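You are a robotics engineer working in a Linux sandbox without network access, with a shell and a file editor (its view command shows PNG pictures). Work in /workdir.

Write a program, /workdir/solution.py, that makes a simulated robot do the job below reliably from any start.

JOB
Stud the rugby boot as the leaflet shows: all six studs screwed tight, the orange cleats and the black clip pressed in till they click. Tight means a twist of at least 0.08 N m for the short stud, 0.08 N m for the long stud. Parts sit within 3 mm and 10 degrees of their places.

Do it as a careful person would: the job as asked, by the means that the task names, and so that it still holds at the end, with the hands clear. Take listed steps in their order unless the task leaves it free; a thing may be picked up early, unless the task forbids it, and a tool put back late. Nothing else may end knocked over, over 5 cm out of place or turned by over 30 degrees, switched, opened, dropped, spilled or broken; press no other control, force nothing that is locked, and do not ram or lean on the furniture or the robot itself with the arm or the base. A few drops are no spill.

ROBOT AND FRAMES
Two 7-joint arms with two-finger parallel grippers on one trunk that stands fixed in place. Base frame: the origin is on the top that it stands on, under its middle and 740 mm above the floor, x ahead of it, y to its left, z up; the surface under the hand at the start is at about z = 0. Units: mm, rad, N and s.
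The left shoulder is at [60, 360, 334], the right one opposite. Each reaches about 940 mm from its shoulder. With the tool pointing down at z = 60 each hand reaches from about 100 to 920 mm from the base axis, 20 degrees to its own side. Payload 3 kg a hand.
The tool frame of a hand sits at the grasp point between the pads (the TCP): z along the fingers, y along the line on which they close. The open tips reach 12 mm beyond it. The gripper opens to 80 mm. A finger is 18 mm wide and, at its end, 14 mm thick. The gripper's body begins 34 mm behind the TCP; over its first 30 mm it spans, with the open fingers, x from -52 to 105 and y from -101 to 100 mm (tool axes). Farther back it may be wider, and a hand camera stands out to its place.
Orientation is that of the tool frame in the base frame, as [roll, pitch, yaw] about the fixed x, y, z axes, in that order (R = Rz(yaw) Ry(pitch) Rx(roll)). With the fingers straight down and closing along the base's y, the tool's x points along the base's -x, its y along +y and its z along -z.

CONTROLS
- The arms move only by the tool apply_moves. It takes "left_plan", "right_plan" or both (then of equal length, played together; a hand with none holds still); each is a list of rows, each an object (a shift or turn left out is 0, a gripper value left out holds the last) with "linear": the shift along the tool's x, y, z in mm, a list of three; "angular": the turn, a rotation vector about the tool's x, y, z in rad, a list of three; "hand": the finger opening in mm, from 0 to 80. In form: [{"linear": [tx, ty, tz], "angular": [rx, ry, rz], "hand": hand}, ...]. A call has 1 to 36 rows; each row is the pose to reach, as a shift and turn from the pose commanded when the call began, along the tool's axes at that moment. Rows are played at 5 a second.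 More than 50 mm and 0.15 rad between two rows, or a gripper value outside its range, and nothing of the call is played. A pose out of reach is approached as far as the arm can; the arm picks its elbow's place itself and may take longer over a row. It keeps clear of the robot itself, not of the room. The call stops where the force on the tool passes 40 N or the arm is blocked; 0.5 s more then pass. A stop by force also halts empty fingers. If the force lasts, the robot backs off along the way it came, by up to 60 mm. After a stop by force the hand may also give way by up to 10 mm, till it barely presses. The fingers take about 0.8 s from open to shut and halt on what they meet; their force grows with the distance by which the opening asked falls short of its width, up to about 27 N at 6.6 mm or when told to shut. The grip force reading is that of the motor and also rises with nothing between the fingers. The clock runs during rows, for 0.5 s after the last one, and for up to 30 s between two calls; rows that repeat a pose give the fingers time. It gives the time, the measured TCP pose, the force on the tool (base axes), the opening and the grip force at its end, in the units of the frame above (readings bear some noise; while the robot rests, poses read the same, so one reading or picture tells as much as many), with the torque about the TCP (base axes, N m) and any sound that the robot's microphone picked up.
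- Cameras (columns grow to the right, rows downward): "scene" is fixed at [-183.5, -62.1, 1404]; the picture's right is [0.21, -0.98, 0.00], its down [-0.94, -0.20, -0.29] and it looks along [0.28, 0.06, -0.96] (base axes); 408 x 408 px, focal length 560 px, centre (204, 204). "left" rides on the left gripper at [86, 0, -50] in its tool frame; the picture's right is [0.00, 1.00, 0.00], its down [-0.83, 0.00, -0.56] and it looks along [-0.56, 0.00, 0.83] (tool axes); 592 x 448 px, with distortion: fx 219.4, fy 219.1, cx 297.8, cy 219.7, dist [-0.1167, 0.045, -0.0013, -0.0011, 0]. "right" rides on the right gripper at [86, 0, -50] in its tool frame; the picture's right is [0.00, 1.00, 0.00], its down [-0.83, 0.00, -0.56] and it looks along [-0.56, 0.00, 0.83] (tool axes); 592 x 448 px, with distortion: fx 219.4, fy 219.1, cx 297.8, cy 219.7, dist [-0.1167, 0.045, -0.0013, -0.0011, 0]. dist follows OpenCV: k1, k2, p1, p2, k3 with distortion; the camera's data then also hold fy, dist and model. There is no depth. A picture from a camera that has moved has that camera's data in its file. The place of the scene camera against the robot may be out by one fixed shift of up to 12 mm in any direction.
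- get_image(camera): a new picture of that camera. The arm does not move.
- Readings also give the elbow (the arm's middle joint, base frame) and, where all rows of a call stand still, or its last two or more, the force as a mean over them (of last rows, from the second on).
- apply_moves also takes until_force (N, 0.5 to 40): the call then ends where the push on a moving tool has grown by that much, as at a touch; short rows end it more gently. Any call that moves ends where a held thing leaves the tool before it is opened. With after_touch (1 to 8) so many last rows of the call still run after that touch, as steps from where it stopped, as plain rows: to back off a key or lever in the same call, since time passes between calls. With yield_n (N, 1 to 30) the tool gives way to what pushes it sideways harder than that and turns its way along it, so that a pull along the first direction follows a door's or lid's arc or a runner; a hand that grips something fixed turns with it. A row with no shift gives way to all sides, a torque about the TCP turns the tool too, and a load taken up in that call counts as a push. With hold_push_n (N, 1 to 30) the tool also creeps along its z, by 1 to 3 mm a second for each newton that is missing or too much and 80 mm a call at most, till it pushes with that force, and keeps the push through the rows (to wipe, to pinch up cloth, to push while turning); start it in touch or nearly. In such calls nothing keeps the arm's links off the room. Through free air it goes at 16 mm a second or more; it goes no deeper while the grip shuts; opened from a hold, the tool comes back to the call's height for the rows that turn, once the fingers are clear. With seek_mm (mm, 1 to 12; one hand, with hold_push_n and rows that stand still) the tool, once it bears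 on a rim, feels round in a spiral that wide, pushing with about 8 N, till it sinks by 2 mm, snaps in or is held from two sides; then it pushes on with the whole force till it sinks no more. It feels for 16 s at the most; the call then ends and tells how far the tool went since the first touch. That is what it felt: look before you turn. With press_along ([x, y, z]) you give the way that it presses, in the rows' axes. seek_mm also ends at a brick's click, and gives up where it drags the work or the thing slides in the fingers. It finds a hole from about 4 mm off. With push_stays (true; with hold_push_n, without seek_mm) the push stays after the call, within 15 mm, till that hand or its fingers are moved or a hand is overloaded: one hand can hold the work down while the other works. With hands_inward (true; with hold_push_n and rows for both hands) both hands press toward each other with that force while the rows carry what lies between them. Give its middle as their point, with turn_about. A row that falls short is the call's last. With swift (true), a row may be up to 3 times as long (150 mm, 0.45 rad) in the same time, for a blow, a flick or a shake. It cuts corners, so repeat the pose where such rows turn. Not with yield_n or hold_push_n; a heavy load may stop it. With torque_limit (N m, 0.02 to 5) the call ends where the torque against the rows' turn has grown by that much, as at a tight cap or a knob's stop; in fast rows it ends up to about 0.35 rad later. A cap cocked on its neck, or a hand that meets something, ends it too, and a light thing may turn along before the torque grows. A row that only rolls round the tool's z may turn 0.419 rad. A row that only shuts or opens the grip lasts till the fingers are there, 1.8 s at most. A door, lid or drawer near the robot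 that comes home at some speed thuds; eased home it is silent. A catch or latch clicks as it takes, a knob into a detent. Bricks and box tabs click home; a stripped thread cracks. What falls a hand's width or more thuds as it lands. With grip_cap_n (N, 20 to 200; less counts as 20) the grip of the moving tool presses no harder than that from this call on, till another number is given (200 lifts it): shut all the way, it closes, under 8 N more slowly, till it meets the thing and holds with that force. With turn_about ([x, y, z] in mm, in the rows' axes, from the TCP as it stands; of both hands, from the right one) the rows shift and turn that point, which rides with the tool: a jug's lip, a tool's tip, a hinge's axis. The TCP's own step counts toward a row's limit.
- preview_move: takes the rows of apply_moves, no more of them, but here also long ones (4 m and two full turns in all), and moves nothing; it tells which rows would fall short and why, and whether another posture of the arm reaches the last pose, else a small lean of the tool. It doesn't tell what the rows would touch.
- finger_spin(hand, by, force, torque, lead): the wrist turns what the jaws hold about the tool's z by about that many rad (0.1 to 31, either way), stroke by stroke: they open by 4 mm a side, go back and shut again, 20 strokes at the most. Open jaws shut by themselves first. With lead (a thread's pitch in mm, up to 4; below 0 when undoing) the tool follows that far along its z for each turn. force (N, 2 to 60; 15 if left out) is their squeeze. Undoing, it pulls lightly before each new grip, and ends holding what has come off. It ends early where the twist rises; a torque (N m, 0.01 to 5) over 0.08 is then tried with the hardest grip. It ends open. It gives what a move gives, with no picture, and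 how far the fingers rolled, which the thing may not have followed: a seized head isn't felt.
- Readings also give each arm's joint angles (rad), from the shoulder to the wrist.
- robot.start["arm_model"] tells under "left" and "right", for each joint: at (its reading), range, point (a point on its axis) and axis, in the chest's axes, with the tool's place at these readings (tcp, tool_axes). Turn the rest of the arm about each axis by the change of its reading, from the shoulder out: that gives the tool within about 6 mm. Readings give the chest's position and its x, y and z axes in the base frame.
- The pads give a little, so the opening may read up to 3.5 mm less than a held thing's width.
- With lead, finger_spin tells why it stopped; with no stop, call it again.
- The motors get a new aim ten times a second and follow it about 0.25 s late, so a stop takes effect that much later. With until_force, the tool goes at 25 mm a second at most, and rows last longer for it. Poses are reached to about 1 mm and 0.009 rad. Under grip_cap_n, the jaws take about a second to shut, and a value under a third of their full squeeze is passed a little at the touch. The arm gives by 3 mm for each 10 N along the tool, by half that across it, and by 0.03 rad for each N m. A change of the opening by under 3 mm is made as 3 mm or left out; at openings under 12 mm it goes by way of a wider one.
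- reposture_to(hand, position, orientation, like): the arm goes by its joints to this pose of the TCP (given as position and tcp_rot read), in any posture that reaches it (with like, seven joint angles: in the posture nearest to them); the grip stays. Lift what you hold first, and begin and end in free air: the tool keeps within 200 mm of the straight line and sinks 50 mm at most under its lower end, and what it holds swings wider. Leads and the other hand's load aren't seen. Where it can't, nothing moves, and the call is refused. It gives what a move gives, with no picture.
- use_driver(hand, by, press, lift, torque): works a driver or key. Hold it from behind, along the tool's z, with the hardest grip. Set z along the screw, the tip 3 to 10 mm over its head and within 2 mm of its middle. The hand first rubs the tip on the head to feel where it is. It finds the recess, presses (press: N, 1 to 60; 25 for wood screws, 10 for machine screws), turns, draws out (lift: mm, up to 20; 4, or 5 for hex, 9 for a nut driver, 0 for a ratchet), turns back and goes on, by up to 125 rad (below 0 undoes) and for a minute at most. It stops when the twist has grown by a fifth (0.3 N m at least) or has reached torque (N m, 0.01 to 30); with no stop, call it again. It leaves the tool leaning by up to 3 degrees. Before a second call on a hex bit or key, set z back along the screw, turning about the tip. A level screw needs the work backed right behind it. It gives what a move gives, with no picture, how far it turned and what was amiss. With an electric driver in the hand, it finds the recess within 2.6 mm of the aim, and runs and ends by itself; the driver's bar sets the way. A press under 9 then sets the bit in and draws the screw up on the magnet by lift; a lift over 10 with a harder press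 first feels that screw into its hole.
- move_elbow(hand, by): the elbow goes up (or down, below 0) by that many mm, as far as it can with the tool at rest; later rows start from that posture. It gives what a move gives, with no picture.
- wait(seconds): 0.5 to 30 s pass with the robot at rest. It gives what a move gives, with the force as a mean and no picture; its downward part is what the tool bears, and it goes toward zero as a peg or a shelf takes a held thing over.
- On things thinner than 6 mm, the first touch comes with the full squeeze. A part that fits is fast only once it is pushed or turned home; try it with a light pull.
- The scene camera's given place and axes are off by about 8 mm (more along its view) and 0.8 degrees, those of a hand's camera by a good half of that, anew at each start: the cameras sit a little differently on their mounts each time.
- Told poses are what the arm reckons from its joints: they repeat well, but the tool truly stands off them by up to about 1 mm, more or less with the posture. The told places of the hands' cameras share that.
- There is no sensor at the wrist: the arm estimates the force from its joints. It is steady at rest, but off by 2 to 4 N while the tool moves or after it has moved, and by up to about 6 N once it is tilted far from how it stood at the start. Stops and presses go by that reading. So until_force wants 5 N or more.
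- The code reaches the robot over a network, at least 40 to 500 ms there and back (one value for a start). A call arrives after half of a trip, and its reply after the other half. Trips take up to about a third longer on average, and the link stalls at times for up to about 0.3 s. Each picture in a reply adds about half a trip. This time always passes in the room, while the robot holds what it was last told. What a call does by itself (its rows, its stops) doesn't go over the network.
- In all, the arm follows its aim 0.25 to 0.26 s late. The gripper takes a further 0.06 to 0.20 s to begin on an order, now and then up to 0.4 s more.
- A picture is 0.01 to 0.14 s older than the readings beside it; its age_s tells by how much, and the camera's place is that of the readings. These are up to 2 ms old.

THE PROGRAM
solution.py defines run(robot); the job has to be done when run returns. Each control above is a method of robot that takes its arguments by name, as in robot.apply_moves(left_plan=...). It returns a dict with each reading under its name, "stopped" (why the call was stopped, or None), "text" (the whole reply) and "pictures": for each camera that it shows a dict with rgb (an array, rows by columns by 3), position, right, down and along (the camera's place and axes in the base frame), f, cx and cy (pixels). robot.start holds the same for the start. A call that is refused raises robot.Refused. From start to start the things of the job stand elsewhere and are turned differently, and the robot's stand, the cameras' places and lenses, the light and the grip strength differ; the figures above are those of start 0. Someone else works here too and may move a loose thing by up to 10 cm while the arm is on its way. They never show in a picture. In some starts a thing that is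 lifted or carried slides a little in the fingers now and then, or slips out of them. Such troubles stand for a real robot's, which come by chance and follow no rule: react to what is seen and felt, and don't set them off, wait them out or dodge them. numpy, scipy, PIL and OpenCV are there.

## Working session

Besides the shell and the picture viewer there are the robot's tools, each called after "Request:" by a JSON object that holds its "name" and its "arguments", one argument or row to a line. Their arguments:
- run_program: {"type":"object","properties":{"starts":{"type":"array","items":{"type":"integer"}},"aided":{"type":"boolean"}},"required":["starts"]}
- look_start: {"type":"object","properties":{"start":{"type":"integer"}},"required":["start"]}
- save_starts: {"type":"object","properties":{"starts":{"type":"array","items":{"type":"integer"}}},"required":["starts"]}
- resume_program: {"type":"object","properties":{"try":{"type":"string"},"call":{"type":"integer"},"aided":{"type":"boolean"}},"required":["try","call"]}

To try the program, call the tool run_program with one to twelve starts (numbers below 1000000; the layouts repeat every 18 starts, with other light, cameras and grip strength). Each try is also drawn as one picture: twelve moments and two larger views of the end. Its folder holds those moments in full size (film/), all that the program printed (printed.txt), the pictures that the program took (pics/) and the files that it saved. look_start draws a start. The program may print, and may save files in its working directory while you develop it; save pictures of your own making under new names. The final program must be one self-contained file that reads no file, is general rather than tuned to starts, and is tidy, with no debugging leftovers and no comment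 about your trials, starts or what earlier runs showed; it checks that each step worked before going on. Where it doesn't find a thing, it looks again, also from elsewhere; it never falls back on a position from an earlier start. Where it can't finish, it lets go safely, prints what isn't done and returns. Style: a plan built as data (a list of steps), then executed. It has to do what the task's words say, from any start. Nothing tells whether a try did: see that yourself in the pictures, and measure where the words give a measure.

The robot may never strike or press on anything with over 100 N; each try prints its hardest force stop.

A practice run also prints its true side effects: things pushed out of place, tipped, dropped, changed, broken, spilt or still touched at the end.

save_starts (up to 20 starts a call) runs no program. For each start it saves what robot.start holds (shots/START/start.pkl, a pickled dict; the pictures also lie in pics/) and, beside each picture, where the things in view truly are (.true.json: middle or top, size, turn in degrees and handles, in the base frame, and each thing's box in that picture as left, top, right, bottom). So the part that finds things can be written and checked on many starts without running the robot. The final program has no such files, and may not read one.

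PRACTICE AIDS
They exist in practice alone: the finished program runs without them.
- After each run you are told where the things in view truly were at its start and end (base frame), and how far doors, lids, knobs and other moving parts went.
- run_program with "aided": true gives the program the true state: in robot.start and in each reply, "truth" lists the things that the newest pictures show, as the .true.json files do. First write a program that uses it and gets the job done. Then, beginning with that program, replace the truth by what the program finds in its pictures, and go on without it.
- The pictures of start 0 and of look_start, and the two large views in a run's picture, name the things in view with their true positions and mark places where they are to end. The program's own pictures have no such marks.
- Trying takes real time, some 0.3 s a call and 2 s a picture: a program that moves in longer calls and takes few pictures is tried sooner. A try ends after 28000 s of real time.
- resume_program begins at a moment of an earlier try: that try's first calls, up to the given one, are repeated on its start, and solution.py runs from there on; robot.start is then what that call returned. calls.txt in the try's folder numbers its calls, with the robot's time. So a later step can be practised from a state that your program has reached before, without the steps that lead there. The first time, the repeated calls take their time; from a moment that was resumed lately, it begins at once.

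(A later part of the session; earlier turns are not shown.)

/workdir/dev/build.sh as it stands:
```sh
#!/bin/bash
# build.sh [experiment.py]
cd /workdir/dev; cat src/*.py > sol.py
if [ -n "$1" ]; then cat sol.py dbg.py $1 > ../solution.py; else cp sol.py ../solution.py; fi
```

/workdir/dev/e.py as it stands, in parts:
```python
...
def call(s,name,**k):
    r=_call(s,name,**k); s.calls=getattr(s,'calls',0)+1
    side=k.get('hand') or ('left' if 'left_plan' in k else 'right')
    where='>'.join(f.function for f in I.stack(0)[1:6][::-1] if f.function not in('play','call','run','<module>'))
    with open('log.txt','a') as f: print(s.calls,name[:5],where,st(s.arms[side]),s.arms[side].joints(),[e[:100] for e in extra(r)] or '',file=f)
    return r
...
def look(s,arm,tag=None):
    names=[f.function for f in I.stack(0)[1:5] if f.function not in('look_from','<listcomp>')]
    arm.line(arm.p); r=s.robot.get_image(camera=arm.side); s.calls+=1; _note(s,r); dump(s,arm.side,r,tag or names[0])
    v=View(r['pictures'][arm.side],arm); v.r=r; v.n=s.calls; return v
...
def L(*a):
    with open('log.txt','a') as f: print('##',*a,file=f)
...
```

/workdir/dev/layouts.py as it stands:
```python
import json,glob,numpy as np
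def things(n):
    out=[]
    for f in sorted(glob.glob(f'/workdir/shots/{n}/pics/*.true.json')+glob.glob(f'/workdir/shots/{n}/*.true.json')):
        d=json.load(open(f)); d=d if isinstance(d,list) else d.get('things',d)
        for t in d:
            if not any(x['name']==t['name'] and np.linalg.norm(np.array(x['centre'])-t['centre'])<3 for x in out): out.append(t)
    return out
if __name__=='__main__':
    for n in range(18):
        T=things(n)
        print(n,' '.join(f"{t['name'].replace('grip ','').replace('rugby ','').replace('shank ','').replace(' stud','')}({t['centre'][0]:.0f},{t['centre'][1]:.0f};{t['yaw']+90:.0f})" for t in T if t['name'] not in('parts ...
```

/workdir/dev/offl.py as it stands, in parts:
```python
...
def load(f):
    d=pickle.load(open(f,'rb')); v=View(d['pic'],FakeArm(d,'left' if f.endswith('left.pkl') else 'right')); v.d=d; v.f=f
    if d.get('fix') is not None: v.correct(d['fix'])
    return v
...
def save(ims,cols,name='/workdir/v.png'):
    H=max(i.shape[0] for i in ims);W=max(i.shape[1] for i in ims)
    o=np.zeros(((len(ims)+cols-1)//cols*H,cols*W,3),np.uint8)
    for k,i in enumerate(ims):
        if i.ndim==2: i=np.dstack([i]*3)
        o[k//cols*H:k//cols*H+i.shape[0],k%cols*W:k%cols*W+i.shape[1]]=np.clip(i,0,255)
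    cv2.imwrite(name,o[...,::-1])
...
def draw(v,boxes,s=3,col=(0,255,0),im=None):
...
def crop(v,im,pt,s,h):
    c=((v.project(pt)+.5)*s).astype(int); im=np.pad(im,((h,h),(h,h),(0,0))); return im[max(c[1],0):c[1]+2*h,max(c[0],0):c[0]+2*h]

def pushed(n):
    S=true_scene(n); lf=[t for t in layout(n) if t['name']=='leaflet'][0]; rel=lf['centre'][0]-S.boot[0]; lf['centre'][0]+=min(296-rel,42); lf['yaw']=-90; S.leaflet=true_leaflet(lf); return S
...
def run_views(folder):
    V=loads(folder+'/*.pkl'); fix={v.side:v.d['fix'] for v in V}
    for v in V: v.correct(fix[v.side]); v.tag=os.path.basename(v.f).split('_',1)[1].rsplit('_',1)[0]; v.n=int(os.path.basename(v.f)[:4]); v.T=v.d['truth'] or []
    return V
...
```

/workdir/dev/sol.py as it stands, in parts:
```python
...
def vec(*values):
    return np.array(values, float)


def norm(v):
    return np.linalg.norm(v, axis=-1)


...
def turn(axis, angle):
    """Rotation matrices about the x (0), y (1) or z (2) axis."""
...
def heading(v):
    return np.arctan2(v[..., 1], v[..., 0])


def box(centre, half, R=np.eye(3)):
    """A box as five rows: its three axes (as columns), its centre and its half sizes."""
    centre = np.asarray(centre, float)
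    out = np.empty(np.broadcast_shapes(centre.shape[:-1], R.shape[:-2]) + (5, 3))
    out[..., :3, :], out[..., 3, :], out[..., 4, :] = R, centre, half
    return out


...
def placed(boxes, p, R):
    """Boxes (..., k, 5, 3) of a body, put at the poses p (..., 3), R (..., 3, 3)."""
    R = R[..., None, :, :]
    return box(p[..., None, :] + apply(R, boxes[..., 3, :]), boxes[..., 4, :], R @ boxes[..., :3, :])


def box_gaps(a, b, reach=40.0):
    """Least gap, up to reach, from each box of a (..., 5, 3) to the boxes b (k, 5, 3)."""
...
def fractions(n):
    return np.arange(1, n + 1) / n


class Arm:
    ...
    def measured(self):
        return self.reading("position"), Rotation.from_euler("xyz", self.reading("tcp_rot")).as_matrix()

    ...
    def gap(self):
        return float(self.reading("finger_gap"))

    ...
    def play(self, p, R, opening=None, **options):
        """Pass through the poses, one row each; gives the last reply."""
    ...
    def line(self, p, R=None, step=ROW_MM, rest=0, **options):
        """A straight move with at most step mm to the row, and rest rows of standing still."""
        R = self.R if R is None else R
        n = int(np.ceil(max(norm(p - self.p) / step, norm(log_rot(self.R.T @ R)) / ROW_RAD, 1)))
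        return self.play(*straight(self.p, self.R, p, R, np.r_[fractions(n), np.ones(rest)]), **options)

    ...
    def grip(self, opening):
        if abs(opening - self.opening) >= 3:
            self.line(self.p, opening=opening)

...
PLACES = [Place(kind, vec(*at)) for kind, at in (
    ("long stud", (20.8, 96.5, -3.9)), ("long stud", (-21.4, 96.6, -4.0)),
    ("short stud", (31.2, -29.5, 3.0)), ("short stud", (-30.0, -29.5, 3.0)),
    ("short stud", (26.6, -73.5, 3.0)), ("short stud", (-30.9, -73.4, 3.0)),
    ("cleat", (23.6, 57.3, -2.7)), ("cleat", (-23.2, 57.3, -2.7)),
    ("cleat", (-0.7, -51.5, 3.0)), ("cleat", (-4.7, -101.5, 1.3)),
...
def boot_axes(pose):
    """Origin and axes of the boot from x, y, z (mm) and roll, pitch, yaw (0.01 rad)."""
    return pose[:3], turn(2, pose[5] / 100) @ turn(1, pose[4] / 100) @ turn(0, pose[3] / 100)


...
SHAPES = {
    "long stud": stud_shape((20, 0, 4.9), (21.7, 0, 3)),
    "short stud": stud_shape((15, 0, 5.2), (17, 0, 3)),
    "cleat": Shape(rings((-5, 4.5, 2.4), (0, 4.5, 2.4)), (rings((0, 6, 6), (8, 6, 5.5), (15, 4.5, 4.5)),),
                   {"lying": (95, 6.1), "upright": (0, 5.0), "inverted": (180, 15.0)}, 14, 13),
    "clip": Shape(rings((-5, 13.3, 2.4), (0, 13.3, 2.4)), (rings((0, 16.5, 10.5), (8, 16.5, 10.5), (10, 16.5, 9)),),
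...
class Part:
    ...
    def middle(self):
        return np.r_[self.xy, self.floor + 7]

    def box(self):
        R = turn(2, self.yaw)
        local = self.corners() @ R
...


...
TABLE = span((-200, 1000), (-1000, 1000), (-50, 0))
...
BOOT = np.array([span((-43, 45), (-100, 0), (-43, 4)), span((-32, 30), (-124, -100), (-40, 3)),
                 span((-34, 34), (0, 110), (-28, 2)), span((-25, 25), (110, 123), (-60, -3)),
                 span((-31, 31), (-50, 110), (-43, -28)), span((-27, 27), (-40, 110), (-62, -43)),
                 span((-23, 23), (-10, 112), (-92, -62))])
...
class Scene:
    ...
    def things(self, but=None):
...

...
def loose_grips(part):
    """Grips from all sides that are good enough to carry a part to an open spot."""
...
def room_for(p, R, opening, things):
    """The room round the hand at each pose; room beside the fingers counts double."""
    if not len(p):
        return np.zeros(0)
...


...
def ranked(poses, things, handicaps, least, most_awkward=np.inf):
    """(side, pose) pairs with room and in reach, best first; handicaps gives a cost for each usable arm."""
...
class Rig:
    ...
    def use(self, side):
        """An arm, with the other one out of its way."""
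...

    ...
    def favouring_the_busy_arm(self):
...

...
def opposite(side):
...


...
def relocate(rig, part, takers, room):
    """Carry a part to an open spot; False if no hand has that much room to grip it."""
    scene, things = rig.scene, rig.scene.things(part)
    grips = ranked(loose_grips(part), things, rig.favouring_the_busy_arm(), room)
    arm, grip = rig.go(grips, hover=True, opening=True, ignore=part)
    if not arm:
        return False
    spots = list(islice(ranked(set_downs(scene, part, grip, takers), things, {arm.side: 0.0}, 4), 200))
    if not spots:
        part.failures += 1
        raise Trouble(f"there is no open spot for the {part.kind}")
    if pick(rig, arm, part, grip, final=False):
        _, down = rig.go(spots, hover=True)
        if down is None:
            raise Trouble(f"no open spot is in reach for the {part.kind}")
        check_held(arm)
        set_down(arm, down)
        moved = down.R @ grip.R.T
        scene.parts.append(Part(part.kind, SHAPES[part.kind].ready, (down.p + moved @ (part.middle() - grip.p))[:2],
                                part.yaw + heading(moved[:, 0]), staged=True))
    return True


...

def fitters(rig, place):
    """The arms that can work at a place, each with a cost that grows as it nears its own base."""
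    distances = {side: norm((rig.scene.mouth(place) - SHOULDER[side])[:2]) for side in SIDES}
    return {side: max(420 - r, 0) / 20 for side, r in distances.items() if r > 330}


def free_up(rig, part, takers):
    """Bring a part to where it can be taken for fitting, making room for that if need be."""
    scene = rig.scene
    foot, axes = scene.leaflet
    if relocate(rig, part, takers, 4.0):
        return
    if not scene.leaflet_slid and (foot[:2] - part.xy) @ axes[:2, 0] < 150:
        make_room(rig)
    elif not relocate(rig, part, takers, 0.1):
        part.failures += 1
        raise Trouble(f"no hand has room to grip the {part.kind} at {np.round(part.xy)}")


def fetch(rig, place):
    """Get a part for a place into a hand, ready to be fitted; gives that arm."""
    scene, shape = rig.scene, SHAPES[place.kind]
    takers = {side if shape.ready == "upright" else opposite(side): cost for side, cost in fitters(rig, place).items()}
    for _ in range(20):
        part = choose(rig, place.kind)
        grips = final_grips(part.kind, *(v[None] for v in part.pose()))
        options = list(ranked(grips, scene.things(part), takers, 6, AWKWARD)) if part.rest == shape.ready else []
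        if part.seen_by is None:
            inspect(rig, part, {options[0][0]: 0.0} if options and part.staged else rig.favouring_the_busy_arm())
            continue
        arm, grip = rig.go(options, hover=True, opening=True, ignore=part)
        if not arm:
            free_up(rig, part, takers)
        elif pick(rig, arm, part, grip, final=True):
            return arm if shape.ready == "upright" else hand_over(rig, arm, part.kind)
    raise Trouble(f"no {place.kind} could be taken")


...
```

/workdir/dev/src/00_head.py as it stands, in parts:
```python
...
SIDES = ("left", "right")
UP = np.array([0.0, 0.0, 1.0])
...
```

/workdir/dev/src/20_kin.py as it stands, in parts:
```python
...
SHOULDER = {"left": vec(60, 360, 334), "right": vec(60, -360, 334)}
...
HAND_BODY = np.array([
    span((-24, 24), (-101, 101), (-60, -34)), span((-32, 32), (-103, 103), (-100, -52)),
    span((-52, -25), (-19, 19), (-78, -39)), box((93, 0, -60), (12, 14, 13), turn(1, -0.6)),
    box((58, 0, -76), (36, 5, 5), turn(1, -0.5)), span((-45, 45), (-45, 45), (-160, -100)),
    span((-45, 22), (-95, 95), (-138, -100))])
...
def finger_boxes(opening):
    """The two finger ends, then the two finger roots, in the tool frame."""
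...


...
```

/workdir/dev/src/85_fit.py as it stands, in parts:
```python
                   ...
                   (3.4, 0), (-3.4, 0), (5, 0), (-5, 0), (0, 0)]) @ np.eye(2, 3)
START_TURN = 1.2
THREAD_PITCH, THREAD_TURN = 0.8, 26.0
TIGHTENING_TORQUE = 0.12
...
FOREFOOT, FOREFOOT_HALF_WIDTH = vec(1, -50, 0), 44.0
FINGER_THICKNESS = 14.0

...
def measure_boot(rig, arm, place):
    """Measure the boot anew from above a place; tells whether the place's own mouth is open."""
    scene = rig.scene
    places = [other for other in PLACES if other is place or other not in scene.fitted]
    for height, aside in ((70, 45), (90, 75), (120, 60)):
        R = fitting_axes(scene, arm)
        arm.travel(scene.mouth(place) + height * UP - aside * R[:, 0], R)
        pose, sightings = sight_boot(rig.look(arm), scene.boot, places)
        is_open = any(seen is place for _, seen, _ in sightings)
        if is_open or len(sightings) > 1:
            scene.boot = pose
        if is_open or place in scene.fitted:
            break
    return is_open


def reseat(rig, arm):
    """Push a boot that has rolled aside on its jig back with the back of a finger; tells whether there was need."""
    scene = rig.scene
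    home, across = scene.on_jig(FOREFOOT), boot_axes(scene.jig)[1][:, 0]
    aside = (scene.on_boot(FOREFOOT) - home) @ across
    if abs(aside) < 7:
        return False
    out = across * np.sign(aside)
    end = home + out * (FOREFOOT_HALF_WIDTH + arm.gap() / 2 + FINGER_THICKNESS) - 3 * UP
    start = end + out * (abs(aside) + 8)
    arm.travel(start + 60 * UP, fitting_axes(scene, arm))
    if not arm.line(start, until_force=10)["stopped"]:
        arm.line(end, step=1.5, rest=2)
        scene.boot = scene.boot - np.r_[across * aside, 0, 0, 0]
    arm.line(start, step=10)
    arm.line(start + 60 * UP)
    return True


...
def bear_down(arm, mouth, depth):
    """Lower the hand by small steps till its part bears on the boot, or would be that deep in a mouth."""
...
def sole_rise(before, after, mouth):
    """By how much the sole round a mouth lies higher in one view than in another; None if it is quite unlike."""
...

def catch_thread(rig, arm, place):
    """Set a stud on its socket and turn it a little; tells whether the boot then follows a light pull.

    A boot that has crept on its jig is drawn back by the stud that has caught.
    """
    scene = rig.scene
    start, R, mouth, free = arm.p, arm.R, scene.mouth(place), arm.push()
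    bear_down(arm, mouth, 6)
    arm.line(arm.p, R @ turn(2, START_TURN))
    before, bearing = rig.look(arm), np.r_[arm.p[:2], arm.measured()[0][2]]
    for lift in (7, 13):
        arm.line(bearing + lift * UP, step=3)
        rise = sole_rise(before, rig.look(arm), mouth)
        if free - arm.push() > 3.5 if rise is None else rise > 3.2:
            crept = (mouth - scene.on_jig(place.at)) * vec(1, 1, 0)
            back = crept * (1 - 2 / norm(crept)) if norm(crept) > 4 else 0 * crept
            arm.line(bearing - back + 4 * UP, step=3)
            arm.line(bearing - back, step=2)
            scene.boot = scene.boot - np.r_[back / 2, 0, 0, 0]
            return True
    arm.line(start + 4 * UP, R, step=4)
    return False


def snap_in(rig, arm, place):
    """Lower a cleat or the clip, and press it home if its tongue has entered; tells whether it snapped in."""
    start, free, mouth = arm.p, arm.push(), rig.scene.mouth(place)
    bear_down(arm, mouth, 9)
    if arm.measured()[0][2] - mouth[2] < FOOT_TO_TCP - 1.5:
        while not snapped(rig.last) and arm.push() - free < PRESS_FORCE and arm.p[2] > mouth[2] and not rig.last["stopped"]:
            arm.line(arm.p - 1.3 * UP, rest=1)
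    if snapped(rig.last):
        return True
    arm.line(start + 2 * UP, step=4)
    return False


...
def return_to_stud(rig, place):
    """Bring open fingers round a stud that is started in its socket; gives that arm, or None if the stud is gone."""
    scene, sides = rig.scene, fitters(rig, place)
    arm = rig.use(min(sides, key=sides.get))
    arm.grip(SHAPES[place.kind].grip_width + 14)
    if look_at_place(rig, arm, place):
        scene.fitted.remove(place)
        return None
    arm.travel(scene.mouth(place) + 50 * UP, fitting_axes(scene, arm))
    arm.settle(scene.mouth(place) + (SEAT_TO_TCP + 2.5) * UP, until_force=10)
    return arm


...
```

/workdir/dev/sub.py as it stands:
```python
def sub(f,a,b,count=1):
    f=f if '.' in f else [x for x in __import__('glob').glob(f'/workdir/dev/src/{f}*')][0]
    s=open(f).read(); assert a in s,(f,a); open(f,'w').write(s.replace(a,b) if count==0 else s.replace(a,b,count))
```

```bash
cd /workdir/dev; cat > t1.py <<'E'
exec(open('offl.py').read())
S=pushed(7); S.fitted=PLACES[:9]; part=[p for p in S.parts if p.floor==12][0]; S.parts=[part]
th=S.things(part); G=loose_grips(part); room=room_for(G.p,G.R,G.opening,th)
names=['f1','f2','r1','r2','b1','b2','black','cam','arm','wrist','w2']
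for i in np.argsort(-room)[:14]:
    g=G[i]; hb=placed(np.vstack([finger_boxes(g.opening),HAND_BODY]),g.p,g.R); T=np.array([*th,TABLE])
    gg=np.array([[box_gaps(b,t[None],30) for t in T] for b in hb]); gg[:4,-1]=30
    print('room %.1f cost %.1f pitch %.2f yaw %.0f open %.0f'%(room[i],g.cost,np.arcsin(g.R[2,0]),np.degrees(heading(-g.R[:,0])),g.opening),(g.p-part.middle()).round(1),[(names[k],gg[k].min().round(1),(T[gg[k].argmin()][3]-S.boot[:3]*vec(1,1,0)).round()) for k in range(11) if gg[k].min()<6])
V=run_views('032_start43'); ims=[]
for v in V:
    if v.tag=='inspect' and norm(v.p[:2]-part.xy)<200 and v.n>700: ims.append(v)
print([(v.n,v.p.round()) for v in ims])
out=[crop(v,draw(v,placed(BOOT,*boot_axes(S.boot)),3),part.middle(),3,330) for v in ims[:2]]
if out: save(out,2)
E
python t1.py
```

```text
room 2.1 cost 18.0 pitch -0.66 yaw 7 open 70 [-11.9  17.1  10.8] [('f2', np.float64(2.9), array([-2.,  0.,  6.])), ('b2', np.float64(5.8), array([  1., -50., 104.])), ('black', np.float64(2.1), array([  0.,  55., 110.])), ('cam', np.float64(4.8), array([  44., -150.,  -25.]))]
room 0.5 cost 15.0 pitch -0.66 yaw 7 open 39 [-9.9 -0.8 10.8] [('f2', np.float64(2.9), array([-2.,  0.,  6.])), ('b1', np.float64(4.7), array([  1., -50., 104.])), ('b2', np.float64(3.8), array([  1., -50., 104.])), ('black', np.float64(0.5), array([  0.,  55., 110.])), ('cam', np.float64(4.8), array([  44., -150.,  -25.]))]
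room 0.5 cost 16.0 pitch -0.66 yaw 7 open 33 [-9.9 -0.8 10.8] [('f2', np.float64(2.9), array([-2.,  0.,  6.])), ('b1', np.float64(4.7), array([  1., -50., 104.])), ('b2', np.float64(3.8), array([  1., -50., 104.])), ('black', np.float64(0.5), array([  0.,  55., 110.])), ('cam', np.float64(4.8), array([  44., -150.,  -25.]))]
room 0.3 cost 17.1 pitch -0.62 yaw 7 open 70 [-11.7  17.1  10.8] [('f2', np.float64(3.1), array([-2.,  0.,  6.])), ('b1', np.float64(4.6), array([  1., -50., 104.])), ('b2', np.float64(3.2), array([  1., -50., 104.])), ('black', np.float64(0.3), array([  0.,  55., 110.]))]
room -0.8 cost 13.3 pitch -0.66 yaw -1 open 70 [ -6.5 -18.   10.8] [('f1', np.float64(2.9), array([-2.,  0.,  6.])), ('f2', np.float64(3.4), array([-2.,  0.,  6.])), ('black', np.float64(-0.8), array([  0.,  55., 110.])), ('cam', np.float64(4.8), array([  44., -150.,  -25.]))]
room -1.1 cost 12.3 pitch -0.66 yaw 7 open 70 [-7.9 17.5 10.8] [('f2', np.float64(2.1), array([ 0., 64., 24.])), ('b1', np.float64(3.2), array([  1., -50., 104.])), ('b2', np.float64(1.8), array([  1., -50., 104.])), ('black', np.float64(-1.1), array([  0.,  55., 110.])), ('cam', np.float64(4.8), array([  44., -150.,  -25.]))]
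room -1.1 cost 10.3 pitch -0.66 yaw -1 open 39 [-6.2 -0.  10.8] [('f1', np.float64(2.9), array([-2.,  0.,  6.])), ('f2', np.float64(3.0), array([-2.,  0.,  6.])), ('black', np.float64(-1.1), array([  0.,  55., 110.])), ('cam', np.float64(4.8), array([  44., -150.,  -25.]))]
room -1.1 cost 11.3 pitch -0.66 yaw -1 open 33 [-6.2 -0.  10.8] [('f1', np.float64(2.9), array([-2.,  0.,  6.])), ('f2', np.float64(3.0), array([-2.,  0.,  6.])), ('black', np.float64(-1.1), array([  0.,  55., 110.])), ('cam', np.float64(4.8), array([  44., -150.,  -25.]))]
room -1.1 cost 18.0 pitch -0.66 yaw 7 open 70 [ -7.8 -18.7  10.8] [('f2', np.float64(2.5), array([ 0., 64., 24.])), ('b1', np.float64(3.1), array([  1., -50., 104.])), ('b2', np.float64(1.7), array([  1., -50., 104.])), ('black', np.float64(-1.1), array([  0.,  55., 110.])), ('cam', np.float64(4.8), array([  44., -150.,  -25.]))]
room -1.3 cost 13.3 pitch -0.66 yaw -1 open 70 [-5.9 18.  10.8] [('f1', np.float64(2.9), array([-2.,  0.,  6.])), ('f2', np.float64(3.0), array([-2.,  0.,  6.])), ('black', np.float64(-1.3), array([  0.,  55., 110.])), ('cam', np.float64(4.8), array([  44., -150.,  -25.]))]
room -1.4 cost 15.1 pitch -0.62 yaw 7 open 33 [-9.7 -0.8 10.8] [('f2', np.float64(3.2), array([-2.,  0.,  6.])), ('b1', np.float64(2.9), array([  1., -50., 104.])), ('b2', np.float64(1.2), array([  1., -50., 104.])), ('black', np.float64(-1.4), array([  0.,  55., 110.]))]
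room -1.4 cost 14.1 pitch -0.62 yaw 7 open 39 [-9.7 -0.8 10.8] [('f2', np.float64(3.0), array([-2.,  0.,  6.])), ('b1', np.float64(2.9), array([  1., -50., 104.])), ('b2', np.float64(1.2), array([  1., -50., 104.])), ('black', np.float64(-1.4), array([  0.,  55., 110.]))]
room -1.5 cost 13.5 pitch -0.66 yaw -8 open 69 [ -8.  -17.5  10.8] [('f1', np.float64(0.6), array([ 0., 64., 24.])), ('black', np.float64(-1.5), array([  0.,  55., 110.])), ('cam', np.float64(4.8), array([  44., -150.,  -25.]))]
room -1.6 cost 16.1 pitch -0.58 yaw 7 open 70 [-11.5  17.1  10.8] [('f2', np.float64(3.4), array([-2.,  0.,  6.])), ('b1', np.float64(2.8), array([  1., -50., 104.])), ('b2', np.float64(0.6), array([  1., -50., 104.])), ('black', np.float64(-1.6), array([  0.,  55., 110.]))]
[(878, array([443., 108., 127.])), (966, array([315., 230., 170.])), (970, array([257.,  93., 199.]))]
```

View /workdir/v.png

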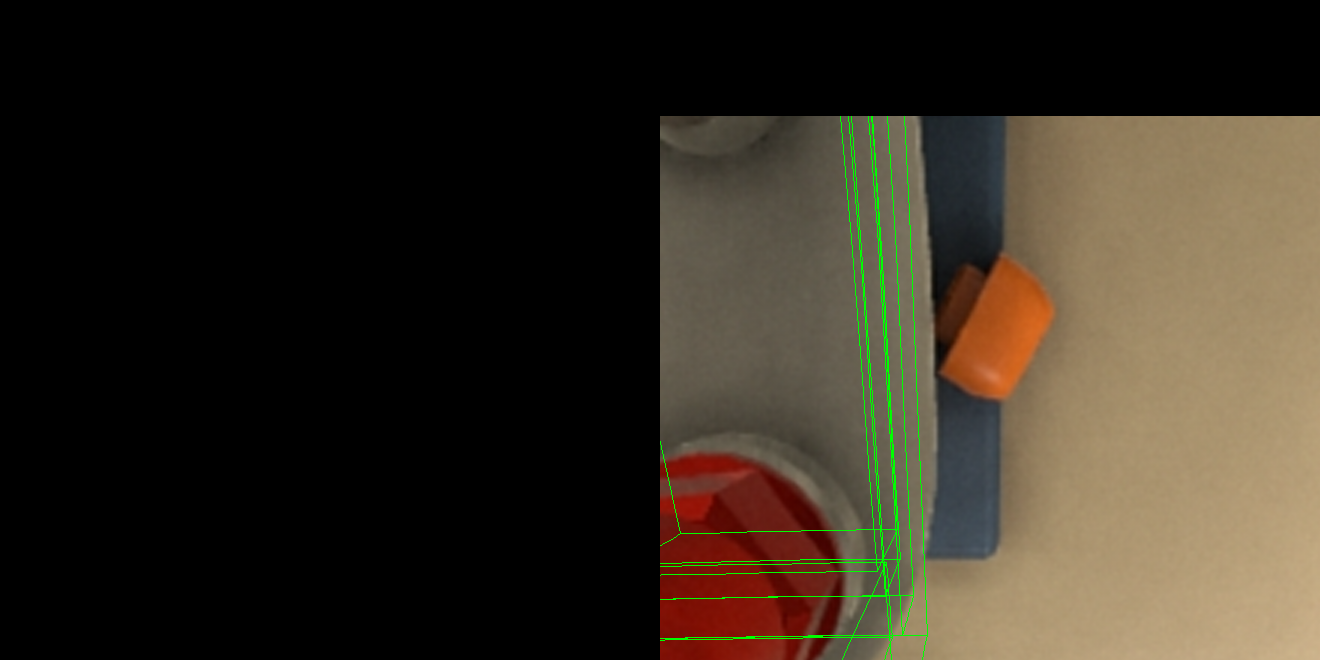

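```bash
cd /workdir/dev; python - <<'E'
from sub import sub
sub('80','''    """Carry a part to an open spot; False if no hand has that much room to grip it."""
    scene, things = rig.scene, rig.scene.things(part)
    grips = ranked(loose_grips(part), things, rig.favouring_the_busy_arm(), room)
''','''    """Carry a part to an open spot; False if no hand has that much room to grip it (under 0: may brush things)."""
    scene, things = rig.scene, rig.scene.things(part)
    slimmed = box(things[:, 3], things[:, 4] + min(room, 0) * vec(1, 1, 0), things[:, :3])
    grips = ranked(loose_grips(part), slimmed, rig.favouring_the_busy_arm(), max(room, 1))
''')
sub('80','    elif not relocate(rig, part, takers, 0.1):','    elif not any(relocate(rig, part, takers, room) for room in (1.0, -6.0)):')
sub('80','''def fitters(rig, place):
    """The arms that can work at a place, each with a cost that grows as it nears its own base."""
    distances = {side: norm((rig.scene.mouth(place) - SHOULDER[side])[:2]) for side in SIDES}''','''def fitters(point):
    """The arms that can work at a point of the boot, each with a cost that grows as it nears its own base."""
    distances = {side: norm((point - SHOULDER[side])[:2]) for side in SIDES}''')
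sub('80','''    scene, shape = rig.scene, SHAPES[place.kind]
    takers = {side if shape.ready == "upright" else opposite(side): cost for side, cost in fitters(rig, place).items()}''',
'''    scene, shape = rig.scene, SHAPES[place.kind]
    sides = fitters(scene.mouth(place))
    takers = sides if shape.ready == "upright" else {opposite(side): cost for side, cost in sides.items()}''')
sub('85','scene, sides = rig.scene, fitters(rig, place)','scene, sides = rig.scene, fitters(rig.scene.mouth(place))')
sub('85','''    scene = rig.scene
    places = [other''','''    scene = rig.scene
    rig.use(arm.side)
    places = [other''')
sub('85','''    if abs(aside) < 7:
        return False
    out = across * np.sign(aside)
''','''    if SEATED[0] < aside < SEATED[1]:
        return False
    out = across * np.sign(aside)
    arm = rig.use(arm.side if arm.side in fitters(home + 90 * out) else opposite(arm.side))
''')
sub('85','FINGER_THICKNESS = 14.0','SEATED = -14.0, 8.0\nFINGER_THICKNESS = 14.0')
s=open('src/85_fit.py').read()
i=s.index('def catch_thread'); j=s.index('def snap_in')
s=s[:i]+'''def catch_thread(rig, arm, place):
    """Set a stud on its socket and turn it a little; tells whether the boot then follows a light pull."""
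    start, R, mouth = arm.p, arm.R, rig.scene.mouth(place)
    bear_down(arm, mouth, 6)
    arm.line(arm.p, R @ turn(2, START_TURN))
    view, bearing = rig.look(arm), np.r_[arm.p[:2], arm.measured()[0][2]]
    for lift in TEST_LIFTS:
        before, height = view, arm.measured()[0][2]
        arm.line(bearing + lift * UP, step=2)
        view = rig.look(arm)
        rise = sole_rise(before, view, mouth)
        if lift == TEST_LIFTS[-1] if rise is None else arm.measured()[0][2] - height - rise < THREAD_PLAY:
            arm.line(bearing, step=2)
            return True
    arm.line(start + 4 * UP, R, step=4)
    return False


'''+s[j:]
s=s.replace('START_TURN = 1.2\n','START_TURN, TEST_LIFTS, THREAD_PLAY = 1.2, (5.5, 10.0), 2.3\n')
open('src/85_fit.py','w').write(s)
E
cat > e_tight.py <<'E'
_mk=make_plan
def make_plan():
    P=_mk(); return [P[k] for k in (0,1,5,7,9,13)]
_ch=choose
def choose(rig,kind):
    c=[p for p in rig.scene.parts if p.kind==kind]
    if kind=='cleat' and c and not any(p.staged or p.seen_by or p.failures for p in c): return min(c,key=lambda p:abs(p.xy[0]-rig.scene.jig[0])+max(abs(p.xy[1]-rig.scene.jig[1])-120,0))
    return _ch(rig,kind)
_tg=tighten
def spin(rig,arm,place,by):
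    reply = arm.call("finger_spin", hand=arm.side, by=by, force=20, torque=TIGHTENING_TORQUE, lead=THREAD_PITCH)
    arm.opening = arm.gap(); rig.turned[place] += reply["fingers rolled"]
    return "rose to the torque" in reply["text"] and rig.turned[place] > THREAD_TURN, 'nothing' in reply['text']
def tighten(rig,arm,place):
    v=int(abs(rig.robot.start['right_position'][0]*10+rig.robot.start['left_position'][1]*10))%3; L('VARIANT',v)
    p0=arm.p.copy(); t0=rig.last['time']; ok=False
    if v==0:
        R=arm.R@turn(2,-START_TURN); p=arm.p; S=4*np.pi/3; a=START_TURN
        def roll(a,b):
            n=int(np.ceil(abs(b-a)/0.3)); arm.play(np.tile(p,(n,1)),R@turn(2,a+(b-a)*fractions(n)))
        for k in range(6):
            arm.grip(26); roll(a,START_TURN-np.pi); p=p-UP*THREAD_PITCH*S/(2*np.pi); arm.line(p); arm.grip(0); a=START_TURN-np.pi+S; roll(START_TURN-np.pi,a); rig.turned[place]+=S
        arm.grip(26); roll(a,START_TURN-2*np.pi/3)
        ok=_tg(rig,arm,place)
    if v==1:
        for k in range(14):
            ok,gone=spin(rig,arm,place,5.2)
            if ok or gone: break
            arm.line(np.r_[p0[:2],arm.p[2]])
    if v==2:
        arm.grip(26); arm.line(arm.p,arm.R@turn(2,-2*np.pi/3))
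        for k in range(6):
            ok,gone=spin(rig,arm,place,13)
            if ok or gone: break
            if norm(arm.p[:2]-p0[:2])>2.5:
                arm.grip(0); arm.line(np.r_[p0[:2],arm.p[2]+1.5],step=2); arm.line(arm.p-1.5*UP)
    print('V',v,arm.side,'drift',(arm.p-p0).round(1),'turned %.0f'%rig.turned[place],'t %.0f'%(rig.last['time']-t0),ok)
    return ok
E
cat log.py e_full.py e_tight.py > e.py; ./build.sh e.py; python -c "
import pickle
for n in range(18):
    s=pickle.load(open(f'/workdir/shots/{n}/start.pkl','rb')); print(n,s['right_position'],s['left_position'],int(abs(s['right_position'][0]*10+s['left_position'][1]*10))%3)"
```

```text
0 [455.3, -168.2, 363.6] [583.0, 328.0, 394.1] 0
1 [580.8, -324.6, 357.9] [497.2, 202.4, 378.8] 2
2 [633.7, -191.2, 423.7] [470.7, 219.3, 409.5] 1
3 [583.3, -249.3, 362.2] [517.1, 273.5, 382.1] 0
4 [587.0, -278.5, 395.5] [559.4, 239.3, 384.0] 1
5 [539.4, 52.6, 345.5] [408.6, 533.3, 395.4] 2
6 [610.0, -201.8, 428.9] [579.2, 320.8, 374.4] 2
7 [582.0, 25.7, 405.9] [352.7, 540.6, 405.6] 0
8 [564.3, -392.3, 429.0] [473.9, 104.2, 379.1] 1
9 [571.3, -179.1, 398.5] [455.6, 249.0, 366.0] 1
10 [555.3, 69.3, 328.5] [423.9, 520.9, 373.5] 1
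11 [630.8, -169.3, 401.3] [520.9, 268.3, 381.7] 0
12 [640.4, -271.1, 392.2] [574.6, 317.7, 350.7] 2
13 [577.8, -239.0, 421.1] [556.1, 373.5, 381.8] 0
14 [531.5, -104.9, 389.8] [598.4, 329.0, 428.3] 1
15 [493.3, -156.4, 350.4] [459.5, 154.8, 389.0] 1
16 [565.9, -95.0, 372.9] [550.8, 397.2, 362.0] 1
17 [498.9, -196.8, 330.2] [570.1, 294.6, 392.5] 0
```

```bash
cd /workdir/dev; ls; wc -l src/*.py; cat e_tight.py; cat src/85_fit.py
```

```text
b1.py
ba1.py
bak
base.py
build.sh
cam.py
clipset.pkl
dbg.py
e.py
e0r.npy
e_cleat.py
e_data.py
e_full.py
e_geo.py
e_hand.py
e_hand2.py
e_jig.py
e_leaf.py
e_leaf2.py
e_leaf3.py
e_part.py
e_probe.py
e_r.py
e_state.py
e_survey.py
e_tight.py
ex.py
fit.sh
fix023.pkl
inhand.py
kin.py
layouts.py
lg.sh
lib.py
log.py
mkset.py
mont.py
offl.py
res.sh
set.pkl
sol.py
src
stubs.py
sub.py
t1.py
t2.py
t_block.py
t_block2.py
t_boot.py
t_clip.py
t_clip2.py
t_clip3.py
t_find.py
t_grip.py
t_ho.py
t_match.py
t_q.py
t_q2.py
t_q3.py
t_q4.py
t_x.py
th.py
tr.sh
truthrig.py
   23 src/00_head.py
  109 src/10_geom.py
  113 src/20_kin.py
  199 src/30_motion.py
   74 src/40_view.py
  111 src/45_boot.py
   85 src/50_parts.py
   69 src/60_scene.py
  111 src/62_find.py
   92 src/63_match.py
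  184 src/65_plan.py
   59 src/70_rig.py
  132 src/75_look.py
  157 src/80_handle.py
  189 src/85_fit.py
   52 src/90_job.py
 1759 total
_mk=make_plan
def make_plan():
    P=_mk(); return [P[k] for k in (0,1,5,7,9,13)]
_ch=choose
def choose(rig,kind):
    c=[p for p in rig.scene.parts if p.kind==kind]
    if kind=='cleat' and c and not any(p.staged or p.seen_by or p.failures for p in c): return min(c,key=lambda p:abs(p.xy[0]-rig.scene.jig[0])+max(abs(p.xy[1]-rig.scene.jig[1])-120,0))
    return _ch(rig,kind)
_tg=tighten
def spin(rig,arm,place,by):
    reply = arm.call("finger_spin", hand=arm.side, by=by, force=20, torque=TIGHTENING_TORQUE, lead=THREAD_PITCH)
    arm.opening = arm.gap(); rig.turned[place] += reply["fingers rolled"]
    return "rose to the torque" in reply["text"] and rig.turned[place] > THREAD_TURN, 'nothing' in reply['text']
def tighten(rig,arm,place):
    v=int(abs(rig.robot.start['right_position'][0]*10+rig.robot.start['left_position'][1]*10))%3; L('VARIANT',v)
    p0=arm.p.copy(); t0=rig.last['time']; ok=False
    if v==0:
        R=arm.R@turn(2,-START_TURN); p=arm.p; S=4*np.pi/3; a=START_TURN
        def roll(a,b):
            n=int(np.ceil(abs(b-a)/0.3)); arm.play(np.tile(p,(n,1)),R@turn(2,a+(b-a)*fractions(n)))
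        for k in range(6):
            arm.grip(26); roll(a,START_TURN-np.pi); p=p-UP*THREAD_PITCH*S/(2*np.pi); arm.line(p); arm.grip(0); a=START_TURN-np.pi+S; roll(START_TURN-np.pi,a); rig.turned[place]+=S
        arm.grip(26); roll(a,START_TURN-2*np.pi/3)
        ok=_tg(rig,arm,place)
    if v==1:
        for k in range(14):
            ok,gone=spin(rig,arm,place,5.2)
            if ok or gone: break
            arm.line(np.r_[p0[:2],arm.p[2]])
    if v==2:
        arm.grip(26); arm.line(arm.p,arm.R@turn(2,-2*np.pi/3))
        for k in range(6):
            ok,gone=spin(rig,arm,place,13)
            if ok or gone: break
            if norm(arm.p[:2]-p0[:2])>2.5:
                arm.grip(0); arm.line(np.r_[p0[:2],arm.p[2]+1.5],step=2); arm.line(arm.p-1.5*UP)
    print('V',v,arm.side,'drift',(arm.p-p0).round(1),'turned %.0f'%rig.turned[place],'t %.0f'%(rig.last['time']-t0),ok)
    return ok


# ---------------------------------------------------------------- fitting a part

FOOT_TO_TCP = SEAT_TO_TCP + 5
SEARCH = np.array([(0, 0), (1.7, 0), (-1.7, 0), (0.8, 1.4), (-0.8, -1.4), (0.8, -1.4), (-0.8, 1.4),
                   (3.4, 0), (-3.4, 0), (5, 0), (-5, 0), (0, 0)]) @ np.eye(2, 3)
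START_TURN, TEST_LIFTS, THREAD_PLAY = 1.2, (5.5, 10.0), 2.3
THREAD_PITCH, THREAD_TURN = 0.8, 26.0
TIGHTENING_TORQUE = 0.12
PRESS_FORCE = 32.0
FOREFOOT, FOREFOOT_HALF_WIDTH = vec(1, -50, 0), 44.0
SEATED = -14.0, 8.0
FINGER_THICKNESS = 14.0


def fitting_axes(scene, arm):
    return tool(MIRROR[arm.side] * np.pi / 2 + scene.boot[5] / 100)


def measure_boot(rig, arm, place):
    """Measure the boot anew from above a place; tells whether the place's own mouth is open."""
    scene = rig.scene
    rig.use(arm.side)
    places = [other for other in PLACES if other is place or other not in scene.fitted]
    for height, aside in ((70, 45), (90, 75), (120, 60)):
        R = fitting_axes(scene, arm)
        arm.travel(scene.mouth(place) + height * UP - aside * R[:, 0], R)
        pose, sightings = sight_boot(rig.look(arm), scene.boot, places)
        is_open = any(seen is place for _, seen, _ in sightings)
        if is_open or len(sightings) > 1:
            scene.boot = pose
        if is_open or place in scene.fitted:
            break
    return is_open


def reseat(rig, arm):
    """Push a boot that has rolled aside on its jig back with the back of a finger; tells whether there was need."""
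    scene = rig.scene
    home, across = scene.on_jig(FOREFOOT), boot_axes(scene.jig)[1][:, 0]
    aside = (scene.on_boot(FOREFOOT) - home) @ across
    if SEATED[0] < aside < SEATED[1]:
        return False
    out = across * np.sign(aside)
    arm = rig.use(arm.side if arm.side in fitters(home + 90 * out) else opposite(arm.side))
    end = home + out * (FOREFOOT_HALF_WIDTH + arm.gap() / 2 + FINGER_THICKNESS) - 3 * UP
    start = end + out * (abs(aside) + 8)
    arm.travel(start + 60 * UP, fitting_axes(scene, arm))
    if not arm.line(start, until_force=10)["stopped"]:
        arm.line(end, step=1.5, rest=2)
        scene.boot = scene.boot - np.r_[across * aside, 0, 0, 0]
    arm.line(start, step=10)
    arm.line(start + 60 * UP)
    return True


def look_at_place(rig, arm, place):
    """See that the boot sits on its jig, and where; tells whether a place is open."""
    is_open = measure_boot(rig, arm, place)
    return measure_boot(rig, arm, place) if reseat(rig, arm) else is_open


def bear_down(arm, mouth, depth):
    """Lower the hand by small steps till its part bears on the boot, or would be that deep in a mouth."""
    free = arm.push()
    for z in mouth[2] + FOOT_TO_TCP - np.arange(1.8, depth, 1.3):
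        arm.line(np.r_[arm.p[:2], z], step=1.5, rest=2)
        if arm.push() - free + 3 * (arm.measured()[0][2] - z) > 5:
            break


def sole_rise(before, after, mouth):
    """By how much the sole round a mouth lies higher in one view than in another; None if it is quite unlike."""
    points = grid(mouth, np.eye(3), 24, 24, 0.5)
    shown = np.all([view.shows(points) & ~hidden(view.p, points, box(mouth + 20 * UP, (11, 11, 22))[None])
                    for view in (before, after)], 0)

    def pattern(view, rise):
        tone = tones(view.sample(points + rise * UP))
        return np.tanh(10 * (blurred(tone, 0.5, 0.5) - blurred(tone, 3, 0.5)))[shown].ravel()

    match, rise = max((np.corrcoef(pattern(before, 0), pattern(after, rise))[0, 1], rise) for rise in np.arange(-3, 12, 0.5))
    return rise if match > 0.45 else None


def catch_thread(rig, arm, place):
    """Set a stud on its socket and turn it a little; tells whether the boot then follows a light pull."""
    start, R, mouth = arm.p, arm.R, rig.scene.mouth(place)
    bear_down(arm, mouth, 6)
    arm.line(arm.p, R @ turn(2, START_TURN))
    view, bearing = rig.look(arm), np.r_[arm.p[:2], arm.measured()[0][2]]
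    for lift in TEST_LIFTS:
        before, height = view, arm.measured()[0][2]
        arm.line(bearing + lift * UP, step=2)
        view = rig.look(arm)
        rise = sole_rise(before, view, mouth)
        if lift == TEST_LIFTS[-1] if rise is None else arm.measured()[0][2] - height - rise < THREAD_PLAY:
            arm.line(bearing, step=2)
            return True
    arm.line(start + 4 * UP, R, step=4)
    return False


def snap_in(rig, arm, place):
    """Lower a cleat or the clip, and press it home if its tongue has entered; tells whether it snapped in."""
    start, free, mouth = arm.p, arm.push(), rig.scene.mouth(place)
    bear_down(arm, mouth, 9)
    if arm.measured()[0][2] - mouth[2] < FOOT_TO_TCP - 1.5:
        while not snapped(rig.last) and arm.push() - free < PRESS_FORCE and arm.p[2] > mouth[2] and not rig.last["stopped"]:
            arm.line(arm.p - 1.3 * UP, rest=1)
    if snapped(rig.last):
        return True
    arm.line(start + 2 * UP, step=4)
    return False


def snapped(reply):
    return "snap" in reply["text"] or "click" in reply["text"]


def insert(rig, place, engage):
    """Fetch a part and engage it in its place, trying round the aim that worked last; gives the arm."""
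    scene, arm = rig.scene, fetch(rig, place)
    habit = arm.side, SHAPES[place.kind].ready
    for offset in rig.aims.get(habit, 0 * UP) + SEARCH:
        if not look_at_place(rig, arm, place):
            raise Trouble(f"the place for the {place.kind} does not show")
        R = fitting_axes(scene, arm)
        arm.settle(scene.mouth(place) + (FOOT_TO_TCP + 4) * UP + R @ offset, R, within=0.4)
        check_held(arm, SHAPES[place.kind].grip_width)
        if engage(rig, arm, place):
            rig.aims[habit] = offset
            scene.fitted.append(place)
            return arm
    arm.line(arm.p + 50 * UP)
    raise Trouble(f"the {place.kind} does not enter its place")


def leave(rig, arm, place):
    """Open the fingers, lift the hand off a fitted part, and see that the part has stayed."""
    arm.line(arm.measured()[0])
    arm.grip(SHAPES[place.kind].grip_width + 11)
    arm.laden = False
    arm.line(arm.p + 50 * UP, step=15)
    if look_at_place(rig, arm, place):
        rig.scene.fitted.remove(place)
        raise Trouble(f"the {place.kind} has not stayed in its place")


def press_in(rig, place):
    if place not in rig.scene.fitted:
        leave(rig, insert(rig, place, snap_in), place)


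def tighten(rig, arm, place):
    """Turn a stud down its thread; tells whether its twist rose to the tightening torque at the thread's end."""
    for _ in range(5):
        reply = arm.call("finger_spin", hand=arm.side, by=20, force=20, torque=TIGHTENING_TORQUE, lead=THREAD_PITCH)
        arm.opening = arm.gap()
        rig.turned[place] += reply["fingers rolled"]
        if "rose to the torque" in reply["text"] and rig.turned[place] > THREAD_TURN:
            return True
        if "nothing" in reply["text"]:
            break
    return False


def return_to_stud(rig, place):
    """Bring open fingers round a stud that is started in its socket; gives that arm, or None if the stud is gone."""
    scene, sides = rig.scene, fitters(rig.scene.mouth(place))
    arm = rig.use(min(sides, key=sides.get))
    arm.grip(SHAPES[place.kind].grip_width + 14)
    if look_at_place(rig, arm, place):
        scene.fitted.remove(place)
        return None
    arm.travel(scene.mouth(place) + 50 * UP, fitting_axes(scene, arm))
    arm.settle(scene.mouth(place) + (SEAT_TO_TCP + 2.5) * UP, until_force=10)
    return arm


def screw_in(rig, place):
    arm = return_to_stud(rig, place) if place in rig.scene.fitted else None
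    if not arm:
        arm, rig.turned[place] = insert(rig, place, catch_thread), 0.0
    tight = tighten(rig, arm, place)
    leave(rig, arm, place)
    if not tight:
        raise Trouble(f"the {place.kind} is not tight after {rig.turned[place]:.0f} rad")
```

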